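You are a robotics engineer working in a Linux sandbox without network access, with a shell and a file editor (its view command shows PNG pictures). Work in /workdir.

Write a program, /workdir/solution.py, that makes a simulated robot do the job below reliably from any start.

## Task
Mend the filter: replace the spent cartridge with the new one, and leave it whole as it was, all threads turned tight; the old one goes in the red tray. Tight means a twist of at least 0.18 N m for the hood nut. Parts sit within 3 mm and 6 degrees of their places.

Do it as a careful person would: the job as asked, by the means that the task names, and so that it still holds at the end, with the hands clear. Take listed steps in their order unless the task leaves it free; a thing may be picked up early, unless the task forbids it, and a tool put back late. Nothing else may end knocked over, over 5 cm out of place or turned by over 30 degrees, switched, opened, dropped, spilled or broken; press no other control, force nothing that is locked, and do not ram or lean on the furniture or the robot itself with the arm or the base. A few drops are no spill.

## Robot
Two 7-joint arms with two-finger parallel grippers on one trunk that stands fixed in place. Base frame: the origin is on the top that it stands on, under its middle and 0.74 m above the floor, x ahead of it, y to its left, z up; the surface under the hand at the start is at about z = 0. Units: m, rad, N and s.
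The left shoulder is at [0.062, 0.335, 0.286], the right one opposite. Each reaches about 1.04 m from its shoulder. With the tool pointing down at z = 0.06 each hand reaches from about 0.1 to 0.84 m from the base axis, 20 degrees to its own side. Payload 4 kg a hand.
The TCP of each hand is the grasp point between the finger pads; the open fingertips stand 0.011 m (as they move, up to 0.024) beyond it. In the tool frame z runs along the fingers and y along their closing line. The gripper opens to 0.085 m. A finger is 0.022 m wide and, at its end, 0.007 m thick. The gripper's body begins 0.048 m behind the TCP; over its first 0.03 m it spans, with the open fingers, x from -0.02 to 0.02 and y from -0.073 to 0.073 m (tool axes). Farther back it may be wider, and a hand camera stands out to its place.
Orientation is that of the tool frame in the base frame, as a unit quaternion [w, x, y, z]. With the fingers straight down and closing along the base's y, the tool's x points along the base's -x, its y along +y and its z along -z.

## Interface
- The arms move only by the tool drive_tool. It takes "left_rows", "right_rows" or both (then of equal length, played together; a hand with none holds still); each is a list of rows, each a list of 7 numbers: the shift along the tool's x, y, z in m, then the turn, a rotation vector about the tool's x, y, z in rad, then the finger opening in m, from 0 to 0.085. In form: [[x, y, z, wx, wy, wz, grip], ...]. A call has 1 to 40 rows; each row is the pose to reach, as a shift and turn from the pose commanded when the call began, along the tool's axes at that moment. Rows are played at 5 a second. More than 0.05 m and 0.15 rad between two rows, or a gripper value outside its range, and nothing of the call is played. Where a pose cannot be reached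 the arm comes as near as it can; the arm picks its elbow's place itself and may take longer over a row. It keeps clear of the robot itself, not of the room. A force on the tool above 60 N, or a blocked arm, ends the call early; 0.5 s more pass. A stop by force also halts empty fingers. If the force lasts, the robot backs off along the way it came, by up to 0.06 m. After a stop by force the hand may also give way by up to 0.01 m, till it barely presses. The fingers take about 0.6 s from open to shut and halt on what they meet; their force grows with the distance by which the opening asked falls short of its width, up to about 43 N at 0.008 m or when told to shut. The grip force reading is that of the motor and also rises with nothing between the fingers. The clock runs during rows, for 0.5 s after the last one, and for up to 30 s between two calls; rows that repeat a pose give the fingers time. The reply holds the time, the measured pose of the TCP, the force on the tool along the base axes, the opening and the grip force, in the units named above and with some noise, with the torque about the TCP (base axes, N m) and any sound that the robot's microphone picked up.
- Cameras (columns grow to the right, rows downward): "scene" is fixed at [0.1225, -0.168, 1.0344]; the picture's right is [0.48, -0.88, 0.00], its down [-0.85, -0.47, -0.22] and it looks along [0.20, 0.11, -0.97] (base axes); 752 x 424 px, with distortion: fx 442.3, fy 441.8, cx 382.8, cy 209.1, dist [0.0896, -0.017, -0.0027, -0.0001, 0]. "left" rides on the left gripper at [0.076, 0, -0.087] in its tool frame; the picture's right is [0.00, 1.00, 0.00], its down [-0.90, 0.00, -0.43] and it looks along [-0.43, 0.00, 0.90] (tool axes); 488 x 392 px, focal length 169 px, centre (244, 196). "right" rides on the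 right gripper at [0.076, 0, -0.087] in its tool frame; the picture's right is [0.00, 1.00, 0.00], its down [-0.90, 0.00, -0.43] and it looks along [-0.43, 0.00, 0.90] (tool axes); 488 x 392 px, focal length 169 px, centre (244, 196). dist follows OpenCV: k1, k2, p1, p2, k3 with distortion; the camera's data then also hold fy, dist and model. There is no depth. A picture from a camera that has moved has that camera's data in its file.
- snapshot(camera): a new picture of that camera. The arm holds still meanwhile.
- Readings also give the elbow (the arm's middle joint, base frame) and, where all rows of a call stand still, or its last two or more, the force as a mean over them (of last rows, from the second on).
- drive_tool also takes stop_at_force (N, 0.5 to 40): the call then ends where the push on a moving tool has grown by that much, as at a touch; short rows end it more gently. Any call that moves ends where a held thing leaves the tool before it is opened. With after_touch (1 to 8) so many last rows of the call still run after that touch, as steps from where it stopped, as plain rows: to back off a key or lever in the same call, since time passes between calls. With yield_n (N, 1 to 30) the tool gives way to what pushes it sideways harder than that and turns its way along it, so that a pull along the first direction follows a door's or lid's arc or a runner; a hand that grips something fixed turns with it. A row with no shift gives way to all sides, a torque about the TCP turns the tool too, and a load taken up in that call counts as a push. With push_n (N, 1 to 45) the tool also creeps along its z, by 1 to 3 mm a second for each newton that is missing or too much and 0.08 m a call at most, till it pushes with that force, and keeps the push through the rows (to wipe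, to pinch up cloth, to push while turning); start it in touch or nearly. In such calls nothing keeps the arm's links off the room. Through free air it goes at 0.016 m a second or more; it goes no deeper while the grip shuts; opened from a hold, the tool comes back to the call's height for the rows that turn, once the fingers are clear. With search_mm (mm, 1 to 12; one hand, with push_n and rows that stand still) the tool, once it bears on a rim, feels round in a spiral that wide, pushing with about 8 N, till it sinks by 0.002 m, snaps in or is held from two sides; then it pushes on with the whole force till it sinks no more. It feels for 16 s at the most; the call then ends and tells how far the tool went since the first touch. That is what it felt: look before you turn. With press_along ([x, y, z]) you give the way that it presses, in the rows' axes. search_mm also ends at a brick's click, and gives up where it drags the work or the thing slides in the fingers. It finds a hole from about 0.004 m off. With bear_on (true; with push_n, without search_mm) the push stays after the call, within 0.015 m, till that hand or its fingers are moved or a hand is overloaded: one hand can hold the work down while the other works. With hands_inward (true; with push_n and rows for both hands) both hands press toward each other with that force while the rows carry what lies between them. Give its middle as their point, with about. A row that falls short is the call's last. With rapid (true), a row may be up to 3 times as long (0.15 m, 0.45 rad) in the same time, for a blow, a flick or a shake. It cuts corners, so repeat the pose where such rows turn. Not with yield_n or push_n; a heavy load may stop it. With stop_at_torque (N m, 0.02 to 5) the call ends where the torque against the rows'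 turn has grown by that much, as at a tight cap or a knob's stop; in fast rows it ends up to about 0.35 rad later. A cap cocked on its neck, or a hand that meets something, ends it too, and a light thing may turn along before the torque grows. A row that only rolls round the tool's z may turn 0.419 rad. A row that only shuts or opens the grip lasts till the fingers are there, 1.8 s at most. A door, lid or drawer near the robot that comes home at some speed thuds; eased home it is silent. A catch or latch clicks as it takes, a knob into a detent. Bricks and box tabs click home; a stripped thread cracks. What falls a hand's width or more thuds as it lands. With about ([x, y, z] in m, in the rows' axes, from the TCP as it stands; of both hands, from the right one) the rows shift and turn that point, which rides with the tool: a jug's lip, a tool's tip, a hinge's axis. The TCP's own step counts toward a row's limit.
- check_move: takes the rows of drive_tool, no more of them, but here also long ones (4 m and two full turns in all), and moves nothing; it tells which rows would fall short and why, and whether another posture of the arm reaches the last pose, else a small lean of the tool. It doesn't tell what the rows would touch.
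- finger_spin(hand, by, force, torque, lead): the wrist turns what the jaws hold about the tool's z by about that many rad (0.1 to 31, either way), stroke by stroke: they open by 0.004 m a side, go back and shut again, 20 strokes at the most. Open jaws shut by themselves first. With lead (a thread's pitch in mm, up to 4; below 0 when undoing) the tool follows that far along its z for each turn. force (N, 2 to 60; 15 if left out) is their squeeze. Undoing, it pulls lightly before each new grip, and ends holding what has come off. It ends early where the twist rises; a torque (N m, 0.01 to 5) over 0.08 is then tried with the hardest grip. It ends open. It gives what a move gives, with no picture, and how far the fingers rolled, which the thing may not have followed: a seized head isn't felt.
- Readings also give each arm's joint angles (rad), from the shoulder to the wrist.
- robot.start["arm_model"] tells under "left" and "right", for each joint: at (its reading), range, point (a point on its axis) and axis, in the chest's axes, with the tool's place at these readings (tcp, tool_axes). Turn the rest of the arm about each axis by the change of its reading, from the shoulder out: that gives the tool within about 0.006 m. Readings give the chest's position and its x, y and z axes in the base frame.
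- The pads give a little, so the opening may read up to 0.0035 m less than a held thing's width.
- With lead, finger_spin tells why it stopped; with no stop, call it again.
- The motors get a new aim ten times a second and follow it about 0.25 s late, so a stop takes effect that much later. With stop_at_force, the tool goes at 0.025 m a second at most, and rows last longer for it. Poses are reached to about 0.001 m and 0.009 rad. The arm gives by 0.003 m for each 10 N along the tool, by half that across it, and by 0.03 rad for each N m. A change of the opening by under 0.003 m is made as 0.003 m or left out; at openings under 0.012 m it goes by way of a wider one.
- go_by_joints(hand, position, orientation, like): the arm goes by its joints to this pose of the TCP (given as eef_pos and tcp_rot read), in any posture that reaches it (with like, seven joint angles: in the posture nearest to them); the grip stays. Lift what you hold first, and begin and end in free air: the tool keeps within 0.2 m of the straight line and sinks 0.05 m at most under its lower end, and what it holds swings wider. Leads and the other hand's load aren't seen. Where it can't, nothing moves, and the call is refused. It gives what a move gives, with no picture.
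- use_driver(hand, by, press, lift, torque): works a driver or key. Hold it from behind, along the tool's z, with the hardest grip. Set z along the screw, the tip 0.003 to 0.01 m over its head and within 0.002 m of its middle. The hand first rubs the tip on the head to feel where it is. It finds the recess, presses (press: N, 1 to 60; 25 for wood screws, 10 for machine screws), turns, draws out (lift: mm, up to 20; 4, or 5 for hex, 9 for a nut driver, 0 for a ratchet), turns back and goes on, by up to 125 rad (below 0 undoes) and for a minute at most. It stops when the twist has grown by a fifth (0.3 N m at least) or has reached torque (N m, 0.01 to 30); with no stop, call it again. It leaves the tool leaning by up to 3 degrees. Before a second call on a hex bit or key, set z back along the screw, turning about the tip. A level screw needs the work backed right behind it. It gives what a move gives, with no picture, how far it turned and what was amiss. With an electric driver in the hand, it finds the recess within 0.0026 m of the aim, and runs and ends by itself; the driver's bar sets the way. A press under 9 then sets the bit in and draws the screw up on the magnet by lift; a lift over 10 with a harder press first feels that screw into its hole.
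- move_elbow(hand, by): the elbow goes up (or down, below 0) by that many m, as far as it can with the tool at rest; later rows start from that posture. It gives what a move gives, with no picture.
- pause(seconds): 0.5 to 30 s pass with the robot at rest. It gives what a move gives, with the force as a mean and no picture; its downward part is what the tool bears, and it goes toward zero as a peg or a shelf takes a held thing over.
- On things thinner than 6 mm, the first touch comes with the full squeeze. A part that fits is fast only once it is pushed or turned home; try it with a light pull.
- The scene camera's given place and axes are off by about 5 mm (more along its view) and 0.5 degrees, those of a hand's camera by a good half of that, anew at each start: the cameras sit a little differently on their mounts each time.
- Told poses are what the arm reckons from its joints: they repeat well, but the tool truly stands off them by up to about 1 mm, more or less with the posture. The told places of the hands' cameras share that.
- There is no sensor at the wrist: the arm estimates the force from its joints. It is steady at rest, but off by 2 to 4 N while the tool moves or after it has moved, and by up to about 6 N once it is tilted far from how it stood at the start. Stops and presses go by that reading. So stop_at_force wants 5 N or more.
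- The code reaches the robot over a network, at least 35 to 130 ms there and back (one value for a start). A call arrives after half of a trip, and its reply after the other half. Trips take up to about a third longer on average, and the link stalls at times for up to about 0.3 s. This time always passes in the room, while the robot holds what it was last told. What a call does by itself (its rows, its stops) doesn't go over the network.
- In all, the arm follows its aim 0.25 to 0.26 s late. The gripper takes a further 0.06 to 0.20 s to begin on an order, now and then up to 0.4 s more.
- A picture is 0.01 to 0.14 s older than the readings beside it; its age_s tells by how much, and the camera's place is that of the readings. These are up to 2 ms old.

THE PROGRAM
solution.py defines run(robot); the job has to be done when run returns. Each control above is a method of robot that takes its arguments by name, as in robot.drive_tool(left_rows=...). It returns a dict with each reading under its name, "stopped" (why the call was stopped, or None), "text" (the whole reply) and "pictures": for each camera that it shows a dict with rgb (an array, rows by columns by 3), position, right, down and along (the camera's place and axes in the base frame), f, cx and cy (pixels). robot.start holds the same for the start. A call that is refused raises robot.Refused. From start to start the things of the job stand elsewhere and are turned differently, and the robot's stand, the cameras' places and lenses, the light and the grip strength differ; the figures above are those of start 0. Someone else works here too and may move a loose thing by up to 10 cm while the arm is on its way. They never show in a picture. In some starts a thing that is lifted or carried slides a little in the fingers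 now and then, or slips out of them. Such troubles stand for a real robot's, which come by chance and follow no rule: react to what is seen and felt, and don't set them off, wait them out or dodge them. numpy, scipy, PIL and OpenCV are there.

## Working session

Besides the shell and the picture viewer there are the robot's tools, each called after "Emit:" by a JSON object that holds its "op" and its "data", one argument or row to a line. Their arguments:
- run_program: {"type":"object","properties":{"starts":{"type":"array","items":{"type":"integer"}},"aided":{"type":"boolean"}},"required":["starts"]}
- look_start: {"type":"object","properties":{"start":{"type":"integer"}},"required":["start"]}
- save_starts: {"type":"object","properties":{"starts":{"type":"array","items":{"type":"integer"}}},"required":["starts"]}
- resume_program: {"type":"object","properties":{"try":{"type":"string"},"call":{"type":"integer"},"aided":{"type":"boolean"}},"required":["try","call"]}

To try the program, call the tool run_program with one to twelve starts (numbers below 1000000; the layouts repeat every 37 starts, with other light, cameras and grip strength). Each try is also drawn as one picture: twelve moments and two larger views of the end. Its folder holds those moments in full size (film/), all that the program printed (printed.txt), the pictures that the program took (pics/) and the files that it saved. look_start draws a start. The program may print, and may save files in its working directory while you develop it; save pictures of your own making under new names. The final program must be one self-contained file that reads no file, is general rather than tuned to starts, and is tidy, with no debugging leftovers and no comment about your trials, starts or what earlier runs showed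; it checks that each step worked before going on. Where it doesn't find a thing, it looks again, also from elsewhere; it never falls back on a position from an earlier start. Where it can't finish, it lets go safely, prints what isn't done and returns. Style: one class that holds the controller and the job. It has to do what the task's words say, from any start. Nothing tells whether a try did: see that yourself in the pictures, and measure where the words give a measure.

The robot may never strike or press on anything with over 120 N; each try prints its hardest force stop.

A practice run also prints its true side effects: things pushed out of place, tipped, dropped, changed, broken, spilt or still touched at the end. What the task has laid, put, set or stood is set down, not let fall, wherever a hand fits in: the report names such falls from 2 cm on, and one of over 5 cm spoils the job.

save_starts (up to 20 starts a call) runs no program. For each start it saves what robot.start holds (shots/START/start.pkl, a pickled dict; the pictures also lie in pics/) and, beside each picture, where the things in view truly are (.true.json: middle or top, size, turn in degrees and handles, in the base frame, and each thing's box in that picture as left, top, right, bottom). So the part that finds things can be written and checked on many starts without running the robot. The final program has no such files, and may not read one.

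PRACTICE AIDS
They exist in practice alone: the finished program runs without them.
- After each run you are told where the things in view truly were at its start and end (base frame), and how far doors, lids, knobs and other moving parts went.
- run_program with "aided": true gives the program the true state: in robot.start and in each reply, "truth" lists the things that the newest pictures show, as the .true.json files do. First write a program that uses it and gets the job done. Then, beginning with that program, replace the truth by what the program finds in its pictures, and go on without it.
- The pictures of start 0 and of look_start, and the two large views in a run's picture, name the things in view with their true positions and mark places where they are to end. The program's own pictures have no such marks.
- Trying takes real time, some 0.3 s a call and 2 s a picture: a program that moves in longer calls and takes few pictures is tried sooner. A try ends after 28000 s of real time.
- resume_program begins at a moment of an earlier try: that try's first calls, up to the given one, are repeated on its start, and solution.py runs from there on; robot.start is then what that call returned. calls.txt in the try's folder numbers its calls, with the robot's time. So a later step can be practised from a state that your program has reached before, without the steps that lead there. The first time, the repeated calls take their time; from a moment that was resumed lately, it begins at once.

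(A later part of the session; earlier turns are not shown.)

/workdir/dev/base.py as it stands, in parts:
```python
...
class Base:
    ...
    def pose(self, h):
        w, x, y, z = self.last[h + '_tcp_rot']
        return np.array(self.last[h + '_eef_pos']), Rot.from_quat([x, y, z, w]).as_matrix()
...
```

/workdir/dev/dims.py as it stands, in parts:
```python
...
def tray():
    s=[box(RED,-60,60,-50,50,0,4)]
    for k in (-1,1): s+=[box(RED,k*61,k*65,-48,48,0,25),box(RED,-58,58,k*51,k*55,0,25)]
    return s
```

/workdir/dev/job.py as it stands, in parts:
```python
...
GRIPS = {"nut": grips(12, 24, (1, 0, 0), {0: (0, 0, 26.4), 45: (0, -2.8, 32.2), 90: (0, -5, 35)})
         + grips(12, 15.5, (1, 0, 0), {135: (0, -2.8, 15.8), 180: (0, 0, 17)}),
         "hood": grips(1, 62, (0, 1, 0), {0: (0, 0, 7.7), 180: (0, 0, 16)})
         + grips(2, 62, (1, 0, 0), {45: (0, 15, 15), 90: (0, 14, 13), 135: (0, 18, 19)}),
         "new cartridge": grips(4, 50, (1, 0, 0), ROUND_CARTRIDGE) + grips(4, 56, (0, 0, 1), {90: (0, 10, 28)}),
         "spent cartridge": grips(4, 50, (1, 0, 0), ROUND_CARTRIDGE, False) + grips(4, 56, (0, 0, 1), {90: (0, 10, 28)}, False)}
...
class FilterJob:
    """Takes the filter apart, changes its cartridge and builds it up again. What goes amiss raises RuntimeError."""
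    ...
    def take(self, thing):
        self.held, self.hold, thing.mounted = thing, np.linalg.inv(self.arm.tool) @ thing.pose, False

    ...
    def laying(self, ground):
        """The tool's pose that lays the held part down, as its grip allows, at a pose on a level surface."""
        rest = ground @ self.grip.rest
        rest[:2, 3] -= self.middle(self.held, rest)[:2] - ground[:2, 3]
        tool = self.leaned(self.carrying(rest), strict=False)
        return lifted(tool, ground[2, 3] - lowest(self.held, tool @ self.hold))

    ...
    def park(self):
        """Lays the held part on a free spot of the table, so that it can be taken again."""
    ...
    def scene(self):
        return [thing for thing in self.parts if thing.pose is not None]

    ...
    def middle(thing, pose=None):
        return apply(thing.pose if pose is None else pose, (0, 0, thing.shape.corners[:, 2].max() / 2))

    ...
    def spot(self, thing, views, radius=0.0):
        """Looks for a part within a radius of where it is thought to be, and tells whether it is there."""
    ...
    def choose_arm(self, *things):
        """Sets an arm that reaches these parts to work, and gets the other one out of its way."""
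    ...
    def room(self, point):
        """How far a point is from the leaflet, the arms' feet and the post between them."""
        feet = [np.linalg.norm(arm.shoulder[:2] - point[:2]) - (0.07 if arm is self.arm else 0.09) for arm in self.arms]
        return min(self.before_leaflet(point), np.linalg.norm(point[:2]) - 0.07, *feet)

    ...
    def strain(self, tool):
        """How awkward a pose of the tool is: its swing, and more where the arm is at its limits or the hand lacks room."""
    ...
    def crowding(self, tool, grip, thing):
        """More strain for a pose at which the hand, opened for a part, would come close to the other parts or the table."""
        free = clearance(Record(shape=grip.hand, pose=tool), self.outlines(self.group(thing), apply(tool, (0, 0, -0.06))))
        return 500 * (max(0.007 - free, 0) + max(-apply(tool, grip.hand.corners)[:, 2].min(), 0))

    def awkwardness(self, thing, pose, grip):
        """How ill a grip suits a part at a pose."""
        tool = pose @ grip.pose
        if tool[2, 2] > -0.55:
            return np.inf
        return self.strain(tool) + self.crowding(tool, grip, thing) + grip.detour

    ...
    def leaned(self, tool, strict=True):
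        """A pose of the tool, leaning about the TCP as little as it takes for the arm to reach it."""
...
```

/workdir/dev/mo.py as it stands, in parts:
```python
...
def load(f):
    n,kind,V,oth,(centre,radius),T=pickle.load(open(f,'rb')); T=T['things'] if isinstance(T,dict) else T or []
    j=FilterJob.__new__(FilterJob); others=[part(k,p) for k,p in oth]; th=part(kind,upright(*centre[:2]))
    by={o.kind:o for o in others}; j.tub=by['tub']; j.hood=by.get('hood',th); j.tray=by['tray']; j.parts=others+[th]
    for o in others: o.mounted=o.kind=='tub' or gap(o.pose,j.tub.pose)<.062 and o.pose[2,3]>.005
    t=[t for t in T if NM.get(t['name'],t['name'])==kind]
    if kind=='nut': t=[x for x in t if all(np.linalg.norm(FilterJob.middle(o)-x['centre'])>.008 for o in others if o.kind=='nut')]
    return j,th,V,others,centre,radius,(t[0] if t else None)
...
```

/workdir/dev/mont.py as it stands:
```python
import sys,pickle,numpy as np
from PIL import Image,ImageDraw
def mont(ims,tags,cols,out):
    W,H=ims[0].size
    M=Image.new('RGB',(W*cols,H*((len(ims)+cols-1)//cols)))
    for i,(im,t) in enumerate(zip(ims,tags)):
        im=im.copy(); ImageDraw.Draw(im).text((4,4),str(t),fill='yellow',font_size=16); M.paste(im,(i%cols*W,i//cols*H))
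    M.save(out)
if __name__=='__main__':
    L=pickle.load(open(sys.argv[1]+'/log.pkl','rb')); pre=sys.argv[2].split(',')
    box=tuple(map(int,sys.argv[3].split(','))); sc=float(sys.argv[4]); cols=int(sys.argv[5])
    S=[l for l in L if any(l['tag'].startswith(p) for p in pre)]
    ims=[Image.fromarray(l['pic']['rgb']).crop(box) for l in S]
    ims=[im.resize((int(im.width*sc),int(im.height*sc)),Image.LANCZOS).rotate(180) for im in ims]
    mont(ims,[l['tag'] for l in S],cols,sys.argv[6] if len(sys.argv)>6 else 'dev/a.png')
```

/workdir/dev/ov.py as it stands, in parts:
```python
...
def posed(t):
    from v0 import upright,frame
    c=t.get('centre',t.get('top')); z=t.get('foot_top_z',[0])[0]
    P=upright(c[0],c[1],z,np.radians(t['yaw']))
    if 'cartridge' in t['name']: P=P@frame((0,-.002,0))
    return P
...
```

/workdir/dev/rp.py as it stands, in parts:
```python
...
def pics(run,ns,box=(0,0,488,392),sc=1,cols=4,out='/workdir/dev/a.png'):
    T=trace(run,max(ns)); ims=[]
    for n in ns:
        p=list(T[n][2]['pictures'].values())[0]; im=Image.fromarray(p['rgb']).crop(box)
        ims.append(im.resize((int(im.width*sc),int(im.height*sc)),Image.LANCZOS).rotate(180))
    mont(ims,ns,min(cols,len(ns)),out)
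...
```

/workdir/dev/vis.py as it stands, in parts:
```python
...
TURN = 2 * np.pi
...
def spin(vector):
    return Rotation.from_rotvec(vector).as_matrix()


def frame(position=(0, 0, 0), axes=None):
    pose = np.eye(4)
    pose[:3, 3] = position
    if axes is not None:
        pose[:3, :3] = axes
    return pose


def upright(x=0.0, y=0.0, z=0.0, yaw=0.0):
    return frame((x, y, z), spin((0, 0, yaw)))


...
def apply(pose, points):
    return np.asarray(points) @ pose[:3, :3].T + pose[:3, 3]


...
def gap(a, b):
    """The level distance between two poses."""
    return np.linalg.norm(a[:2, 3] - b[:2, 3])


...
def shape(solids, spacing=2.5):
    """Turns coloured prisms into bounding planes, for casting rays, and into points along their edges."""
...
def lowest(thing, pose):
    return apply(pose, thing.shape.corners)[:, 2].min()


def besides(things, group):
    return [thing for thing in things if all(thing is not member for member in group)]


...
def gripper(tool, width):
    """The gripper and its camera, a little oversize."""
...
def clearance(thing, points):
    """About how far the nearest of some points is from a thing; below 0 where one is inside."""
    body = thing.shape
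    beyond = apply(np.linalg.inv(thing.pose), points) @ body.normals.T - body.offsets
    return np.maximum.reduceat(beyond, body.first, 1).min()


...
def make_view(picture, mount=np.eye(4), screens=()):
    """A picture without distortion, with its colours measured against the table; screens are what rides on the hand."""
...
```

```bash
cd /workdir; cat > dev/plan.py <<'E'
"""plays the righting of fallen parts without physics: plan.py first last"""
import sys,json,time,pickle; sys.path.insert(0,'/workdir/dev')
import numpy as np
from ov import posed
exec(open('/workdir/dev/vis.py').read()+open('/workdir/dev/job.py').read())
np.set_printoptions(precision=2,suppress=True)
class P(FilterJob):
    def stow(s,*a): pass
    def calibrate(s): pass
    def set_down(s,ground):
        t=s.laying(ground); s.log.append('lay[%.1f+%.1f]'%(s.strain(t),s.crowding(t,s.grip,s.held))); s.worst=max(s.worst,s.strain(t)+s.crowding(t,s.grip,s.held))
        th=s.held; th.pose=t@s.hold; s.held=None; th.fallen=s.grip.lean>=90
        if th.kind=='nut' and th.fallen: th.pose=lie(th,np.arctan2(th.pose[1,2],th.pose[0,2])+np.pi/2,np.radians(81),0,s.middle(th))
def lie(th,yaw,tip,roll,at):
    p=frame(axes=spin((0,0,yaw))@spin((tip,0,0))@spin((0,0,roll))); p[:2,3]=at[:2]-FilterJob.middle(th,p)[:2]; p[2,3]=-lowest(th,p); return p
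for k in range(int(sys.argv[1]),int(sys.argv[2])+1):
    st=pickle.load(open(f'/workdir/shots/{k}/start.pkl','rb')); T=json.load(open(f'/workdir/shots/{k}/pics/000_scene.true.json'))['things']
    for c in('left','right'): T+=json.load(open(f'/workdir/shots/{k}/pics/000_{c}.true.json'))['things']
    by={t['name']:t for t in T}; j=P(Record(start=st)); pics=st['pictures']
    if not all(n in by for n in('filter tub','red tray','new cartridge')): continue
    j.surveyed=[make_view(pics['scene'])]+[make_view(pics[a.name],screens=[gripper(a.tool,a.width)]) for a in j.arms]
    j.spot(j.leaflet,j.surveyed,.8); j.tub.pose=posed(by['filter tub']); j.new.pose=posed(by['new cartridge'])
    t=by['red tray']; j.tray.pose=upright(*t.get('centre',t.get('top'))[:2],0,np.radians(t['yaw']))
    rng=np.random.default_rng(k); new0=j.new.pose
    for th in (j.nuts[0],j.hood,j.new):
        for t in (j.hood,*j.nuts,j.spent): t.pose=j.tub.pose@t.seat; t.mounted=True
        j.new.pose=new0; j.arm=None; j.choose_arm(j.tub,j.tray,j.new); th.mounted=False; j.log=[]; j.worst=0; t0=time.time()
        while True:
            at=j.tub.pose[:3,3]+np.r_[rng.uniform(-.18,.18,2),0]; tip=np.pi if rng.random()<.25 else np.radians(81) if th.kind=='nut' else np.pi/2
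            th.pose=lie(th,rng.uniform(0,TURN),tip,0 if th.kind!='new cartridge' else rng.choice([0,1,3])*np.pi/2,at)
            if j.room(at)>.03 and min(clearance(o,apply(th.pose,th.shape.points)) for o in besides(j.scene(),[th]))>.002 and gap(th.pose,j.tray.pose)>.09: break
        th.fallen=True
        try:
          for c in range(5):
            j.choose_arm(th,th); g=min(GRIPS[th.kind],key=lambda g:j.awkwardness(th,th.pose,g)); j.grip=g; tool=j.leaned(th.pose@g.pose)
            j.log.append('%s%d[%.1f+%.1f]'%(j.arm.name[0],g.lean,j.strain(tool),j.crowding(tool,g,th))); j.worst=max(j.worst,j.strain(tool)+j.crowding(tool,g,th)); j.arm.tool=tool; j.take(th); j.park()
            if not th.fallen: break
        except RuntimeError as e: j.log.append(str(e))
        print(k,th.kind[:4],'BAD' if th.fallen or j.worst>4.5 else 'ok ',at[:2],*j.log,'%.0fs'%(time.time()-t0),flush=True)
E
(python dev/plan.py 0 17 > /tmp/p1.txt & python dev/plan.py 18 36 > /tmp/p2.txt; wait); cat /tmp/p1.txt /tmp/p2.txt | grep -c ok; cat /tmp/p1.txt /tmp/p2.txt | grep BAD; head -12 /tmp/p1.txt
```

```text
25
1 nut BAD [ 0.21 -0.07] l90[0.7+6.8] lay[1.2+0.0] l45[0.9+0.0] lay[5.6+0.0] 1s
1 hood BAD [0.21 0.06] l90[0.8+4.8] lay[1.2+0.0] l45[0.8+0.0] lay[5.0+0.0] 1s
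2 nut BAD [ 0.26 -0.1 ] l90[0.2+0.0] lay[0.4+0.0] l45[0.1+0.0] lay[11.2+0.0] 1s
2 hood BAD [0.38 0.05] l180[1.1+0.0] lay[0.2+0.0] l135[1.1+0.0] lay[9.0+0.0] l45[1.0+0.0] lay[12.2+0.0] 1s
2 new  BAD [0.18 0.04] l45[0.3+0.0] lay[9.9+0.0] 0s
3 nut BAD [ 0.15 -0.09] l90[0.2+0.0] lay[1.5+0.0] l45[0.2+0.0] lay[7.0+0.0] 1s
3 hood BAD [ 0.15 -0.02] l45[0.3+1.6] lay[6.9+0.0] 0s
3 new  BAD [ 0.38 -0.14] l90[0.5+0.0] lay[1.3+0.0] l45[0.6+0.0] lay[6.2+0.0] 1s
4 hood BAD [0.48 0.1 ] l90[0.2+0.0] lay[0.2+0.0] l45[0.1+0.0] lay[6.5+0.6] 0s
4 new  BAD [ 0.31 -0.06] l45[0.5+0.0] lay[4.6+0.0] 0s
6 nut BAD [ 0.3  -0.18] l135[0.8+0.0] lay[6.8+0.0] l90[1.1+0.0] lay[1.6+0.0] l45[2.3+0.0] lay[6.1+0.0] 1s
6 hood BAD [0.06 0.13] r45[6.0+0.0] lay[2.1+0.0] 0s
7 nut BAD [0.54 0.53] l90[0.7+0.0] lay[0.2+0.0] l45[0.1+0.0] lay[15.2+0.0] 1s
7 hood BAD [0.42 0.52] l135[2.9+0.0] lay[8.3+0.0] l45[0.7+0.0] lay[9.1+0.0] 0s
7 new  BAD [0.6  0.37] l90[0.1+0.0] lay[0.1+0.0] l45[0.0+0.0] lay[8.0+0.0] 0s
8 new  BAD [ 0.08 -0.1 ] l180[2.1+0.0] lay[0.2+0.0] l135[1.0+0.0] lay[7.6+0.0] l90[0.3+0.0] lay[3.6+0.0] l45[0.9+0.0] lay[3.0+0.0] 1s
9 nut BAD [0.68 0.46] l90[0.0+0.0] lay[1.2+0.0] l45[0.9+0.0] lay[5.7+0.0] 0s
9 hood BAD [0.38 0.51] l45[0.4+0.0] lay[5.3+0.0] 0s
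10 nut BAD [0.57 0.54] l90[0.2+0.0] lay[0.3+0.0] l45[0.2+0.0] lay[9.8+0.0] 1s
10 hood BAD [0.47 0.46] l135[0.9+0.0] lay[9.2+0.0] l45[0.7+0.0] lay[9.9+0.0] 1s
10 new  BAD [0.5 0.5] l45[4.4+0.0] lay[8.8+0.0] 0s
11 hood BAD [0.63 0.09] r90[1.0+0.0] lay[0.4+0.0] r45[0.1+0.0] lay[5.6+0.0] 0s
11 new  BAD [ 0.53 -0.03] r135[0.8+0.0] lay[4.7+0.9] r45[0.9+0.0] lay[4.6+0.0] 0s
12 nut BAD [0.1  0.02] l135[4.8+0.0] lay[7.3+0.0] l90[1.7+0.0] lay[3.6+0.0] l45[6.2+0.0] lay[4.2+0.0] 1s
12 hood BAD [ 0.16 -0.24] l90[7.6+3.6] lay[1.5+0.0] l45[4.3+0.0] lay[7.9+0.0] 0s
12 new  BAD [ 0.29 -0.24] l180[0.3+0.0] lay[0.8+0.0] l135[0.2+0.0] lay[21.3+0.0] l45[0.2+0.0] lay[5.0+0.0] 1s
13 nut BAD [0.11 0.09] l45[5.3+0.0] lay[5.9+0.0] 0s
13 hood BAD [ 0.12 -0.09] l90[3.3+0.0] lay[1.3+0.0] l45[0.3+0.0] lay[9.5+0.0] 0s
13 new  BAD [ 0.27 -0.2 ] l90[0.4+0.0] lay[2.7+0.0] l45[0.3+0.0] lay[5.1+0.0] 0s
14 nut BAD [0.51 0.39] l90[0.3+0.0] lay[0.9+0.0] l45[0.5+0.0] lay[9.3+0.0] 1s
14 hood BAD [0.6  0.48] l90[0.8+0.0] lay[0.8+0.0] l45[0.4+0.0] lay[9.0+0.0] 0s
14 new  BAD [0.44 0.49] l45[4.9+0.0] lay[9.5+0.0] 0s
15 new  BAD [ 0.39 -0.32] r90[0.7+0.0] lay[0.1+0.0] r45[0.3+0.0] lay[11.0+0.0] 0s
16 hood BAD [0.09 0.05] l135[0.8+8.5] lay[7.1+0.0] l90[1.5+0.0] lay[1.1+0.0] l45[0.8+0.0] lay[5.3+0.0] 1s
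17 hood BAD [ 0.29 -0.14] l90[0.7+0.0] lay[1.3+0.0] l45[0.6+0.0] lay[7.1+0.0] 0s
17 new  BAD [ 0.32 -0.06] l90[0.5+0.0] lay[1.4+0.0] l45[0.6+0.0] lay[6.8+0.0] 0s
18 nut BAD [ 0.22 -0.15] r90[0.4+0.0] lay[1.3+0.0] r45[0.5+0.0] lay[11.4+0.0] 1s
18 hood BAD [0.19 0.12] r90[1.1+0.0] lay[0.3+0.0] r45[0.1+0.0] lay[14.9+0.0] 1s
18 new  BAD [ 0.35 -0.15] r135[0.3+0.0] lay[12.9+0.6] r45[3.5+0.0] lay[12.1+0.0] 1s
19 nut BAD [0.3  0.14] l90[1.6+1.1] lay[0.5+0.0] l45[0.2+0.0] lay[11.2+0.0] 1s
19 hood BAD [0.26 0.07] l90[0.4+0.0] lay[1.4+0.0] l45[0.3+0.0] lay[11.1+0.0] 1s
19 new  BAD [0.26 0.14] l45[0.0+3.2] lay[10.6+0.0] 0s
20 nut BAD [0.31 0.06] l180[0.5+0.0] lay[0.1+0.0] l90[3.8+0.0] lay[0.2+0.0] l45[0.1+0.0] lay[7.6+0.0] 1s
20 hood BAD [ 0.35 -0.08] l180[0.9+0.0] lay[0.2+0.0] l135[0.7+0.0] lay[16.3+0.0] l45[0.2+0.0] lay[17.0+0.0] 1s
20 new  BAD [ 0.23 -0.09] l45[0.6+0.0] lay[7.2+0.0] 0s
21 new  BAD [0.25 0.01] l135[0.3+0.0] lay[15.3+0.0] l45[1.6+0.0] lay[3.7+0.0] 1s
22 nut BAD [ 0.25 -0.09] l135[2.3+0.0] lay[11.5+1.7] l45[2.8+0.0] lay[11.1+0.0] 1s
22 hood BAD [0.14 0.04] l45[1.1+0.0] lay[10.5+0.0] 0s
22 new  BAD [ 0.16 -0.03] l90[0.6+0.0] lay[0.8+0.0] l45[0.4+0.0] lay[9.0+0.0] 0s
23 nut BAD [0.44 0.06] l90[1.6+3.2] lay[2.1+0.0] l45[0.3+0.0] lay[11.6+0.0] 1s
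23 hood BAD [0.2  0.06] l45[0.9+0.0] lay[12.0+0.0] 0s
23 new  BAD [0.18 0.19] r90[0.6+0.0] lay[0.2+0.0] r45[0.4+0.0] lay[11.2+0.0] 0s
24 nut BAD [ 0.34 -0.02] l90[0.6+5.2] lay[1.4+0.0] l45[0.2+0.0] lay[15.0+0.0] 0s
24 hood BAD [0.24 0.09] l45[0.0+0.0] lay[17.7+0.0] 0s
24 new  BAD [0.3  0.12] l90[0.5+0.0] lay[0.1+0.0] l45[0.0+0.0] lay[16.4+0.0] 0s
25 nut BAD [ 0.05 -0.19] l45[6.5+0.0] lay[2.2+0.0] 0s
25 new  BAD [0.18 0.02] l180[0.1+0.0] lay[0.3+0.0] l135[0.3+0.0] lay[12.8+0.0] l45[4.8+0.0] lay[2.0+0.0] 1s
26 hood BAD [0.28 0.03] l90[1.3+0.0] lay[0.4+0.0] l45[0.1+0.0] lay[5.5+0.0] 0s
27 nut BAD [0.4 0. ] l135[2.2+0.0] lay[10.2+1.2] l45[0.8+0.0] lay[4.0+0.0] 1s
27 hood BAD [0.17 0.06] l45[0.2+0.0] lay[2.7+3.7] 0s
28 nut BAD [0.2  0.12] l90[0.7+8.3] lay[1.2+0.0] l45[0.6+0.0] lay[9.0+0.0] 1s
28 hood BAD [ 0.31 -0.13] l45[0.7+0.0] lay[9.6+0.0] 0s
28 new  BAD [0.28 0.01] l90[0.8+0.0] lay[0.1+0.0] l45[0.6+0.0] lay[8.5+0.0] 0s
29 nut BAD [0.38 0.43] l90[1.4+4.4] lay[0.6+0.0] l45[0.3+0.0] lay[10.1+0.0] 1s
29 hood BAD [0.41 0.26] l90[1.1+0.0] lay[0.0+0.0] l45[0.0+0.0] lay[9.5+0.0] 0s
29 new  BAD [0.37 0.33] l90[0.7+0.0] lay[0.1+0.0] l45[0.4+0.0] lay[10.3+0.0] 0s
30 nut BAD [0.54 0.42] l135[0.5+0.0] lay[9.8+0.0] l45[0.8+0.0] lay[8.3+0.0] 1s
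30 hood BAD [0.52 0.48] l135[1.1+0.0] lay[7.0+0.0] l45[0.8+0.0] lay[7.8+0.0] 0s
30 new  BAD [0.62 0.31] l45[0.7+0.0] lay[8.0+0.0] 0s
31 nut BAD [ 0.42 -0.24] l135[1.0+0.0] lay[10.0+0.0] l45[1.1+0.0] lay[2.2+0.0] 1s
31 hood BAD [ 0.43 -0.18] l90[0.0+0.0] lay[0.1+0.0] l45[0.0+0.0] lay[6.3+0.0] 0s
31 new  BAD [ 0.28 -0.15] l180[0.2+0.0] lay[0.0+0.0] l135[0.0+0.0] lay[12.0+0.0] l45[0.5+0.0] lay[11.3+0.0] 1s
32 nut BAD [0.43 0.57] l90[0.2+0.0] lay[0.5+0.0] l45[0.2+0.0] lay[6.6+0.0] 0s
32 hood BAD [0.62 0.71] l45[1.1+0.0] lay[6.5+0.0] 0s
32 new  BAD [0.42 0.37] l135[0.4+0.0] lay[6.6+0.0] l45[0.8+0.0] lay[6.6+0.0] 0s
33 nut BAD [ 0.14 -0.07] l135[3.1+0.0] lay[8.7+0.0] l45[0.9+0.0] lay[6.5+0.0] 0s
33 hood BAD [ 0.11 -0.13] l135[3.1+0.0] lay[2.1+0.0] l45[4.6+0.0] lay[4.3+0.0] 0s
34 nut BAD [0.21 0.04] l135[0.0+0.0] lay[10.9+2.3] l45[1.2+0.0] lay[10.6+0.0] 1s
34 hood BAD [0.39 0.01] l90[1.4+0.0] lay[0.1+0.0] l45[0.0+0.0] lay[11.8+0.0] 0s
34 new  BAD [0.4  0.07] l90[0.2+0.0] lay[1.3+0.0] l45[0.6+0.0] lay[9.9+0.0] 0s
35 nut BAD [ 0.08 -0.15] l90[0.9+0.0] lay[0.8+0.0] l45[0.4+0.0] lay[9.3+0.0] 0s
35 hood BAD [0.33 0.18] l45[0.0+0.0] lay[6.8+0.0] 0s
35 new  BAD [0.1 0. ] l45[9.9+0.0] lay[7.3+0.0] 0s
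36 nut BAD [ 0.16 -0.06] l90[0.6+0.0] lay[2.3+0.0] l45[3.3+0.0] lay[9.0+0.0] 0s
36 hood BAD [ 0.17 -0.03] l90[1.3+0.0] lay[2.3+0.0] l45[1.9+0.0] lay[10.0+5.8] 0s
36 new  BAD [ 0.13 -0.03] l90[3.1+0.0] lay[1.4+0.0] l45[0.5+0.0] lay[8.9+0.0] 0s
0 nut ok  [ 0.29 -0.19] l180[0.2+0.0] lay[0.4+0.0] l90[0.3+0.0] lay[1.5+0.0] l45[1.0+0.0] lay[2.1+0.0] 1s
0 hood ok  [ 0.36 -0.27] l90[0.6+0.0] lay[1.0+0.0] l45[0.5+0.0] lay[2.1+0.0] 1s
0 new  ok  [ 0.37 -0.09] l45[0.6+0.0] lay[2.1+0.0] 0s
1 nut BAD [ 0.21 -0.07] l90[0.7+6.8] lay[1.2+0.0] l45[0.9+0.0] lay[5.6+0.0] 1s
1 hood BAD [0.21 0.06] l90[0.8+4.8] lay[1.2+0.0] l45[0.8+0.0] lay[5.0+0.0] 1s
1 new  ok  [ 0.14 -0.08] l135[1.8+0.0] lay[4.4+0.0] l45[4.0+0.0] lay[3.1+0.0] 1s
2 nut BAD [ 0.26 -0.1 ] l90[0.2+0.0] lay[0.4+0.0] l45[0.1+0.0] lay[11.2+0.0] 1s
2 hood BAD [0.38 0.05] l180[1.1+0.0] lay[0.2+0.0] l135[1.1+0.0] lay[9.0+0.0] l45[1.0+0.0] lay[12.2+0.0] 1s
2 new  BAD [0.18 0.04] l45[0.3+0.0] lay[9.9+0.0] 0s
3 nut BAD [ 0.15 -0.09] l90[0.2+0.0] lay[1.5+0.0] l45[0.2+0.0] lay[7.0+0.0] 1s
3 hood BAD [ 0.15 -0.02] l45[0.3+1.6] lay[6.9+0.0] 0s
3 new  BAD [ 0.38 -0.14] l90[0.5+0.0] lay[1.3+0.0] l45[0.6+0.0] lay[6.2+0.0] 1s
```

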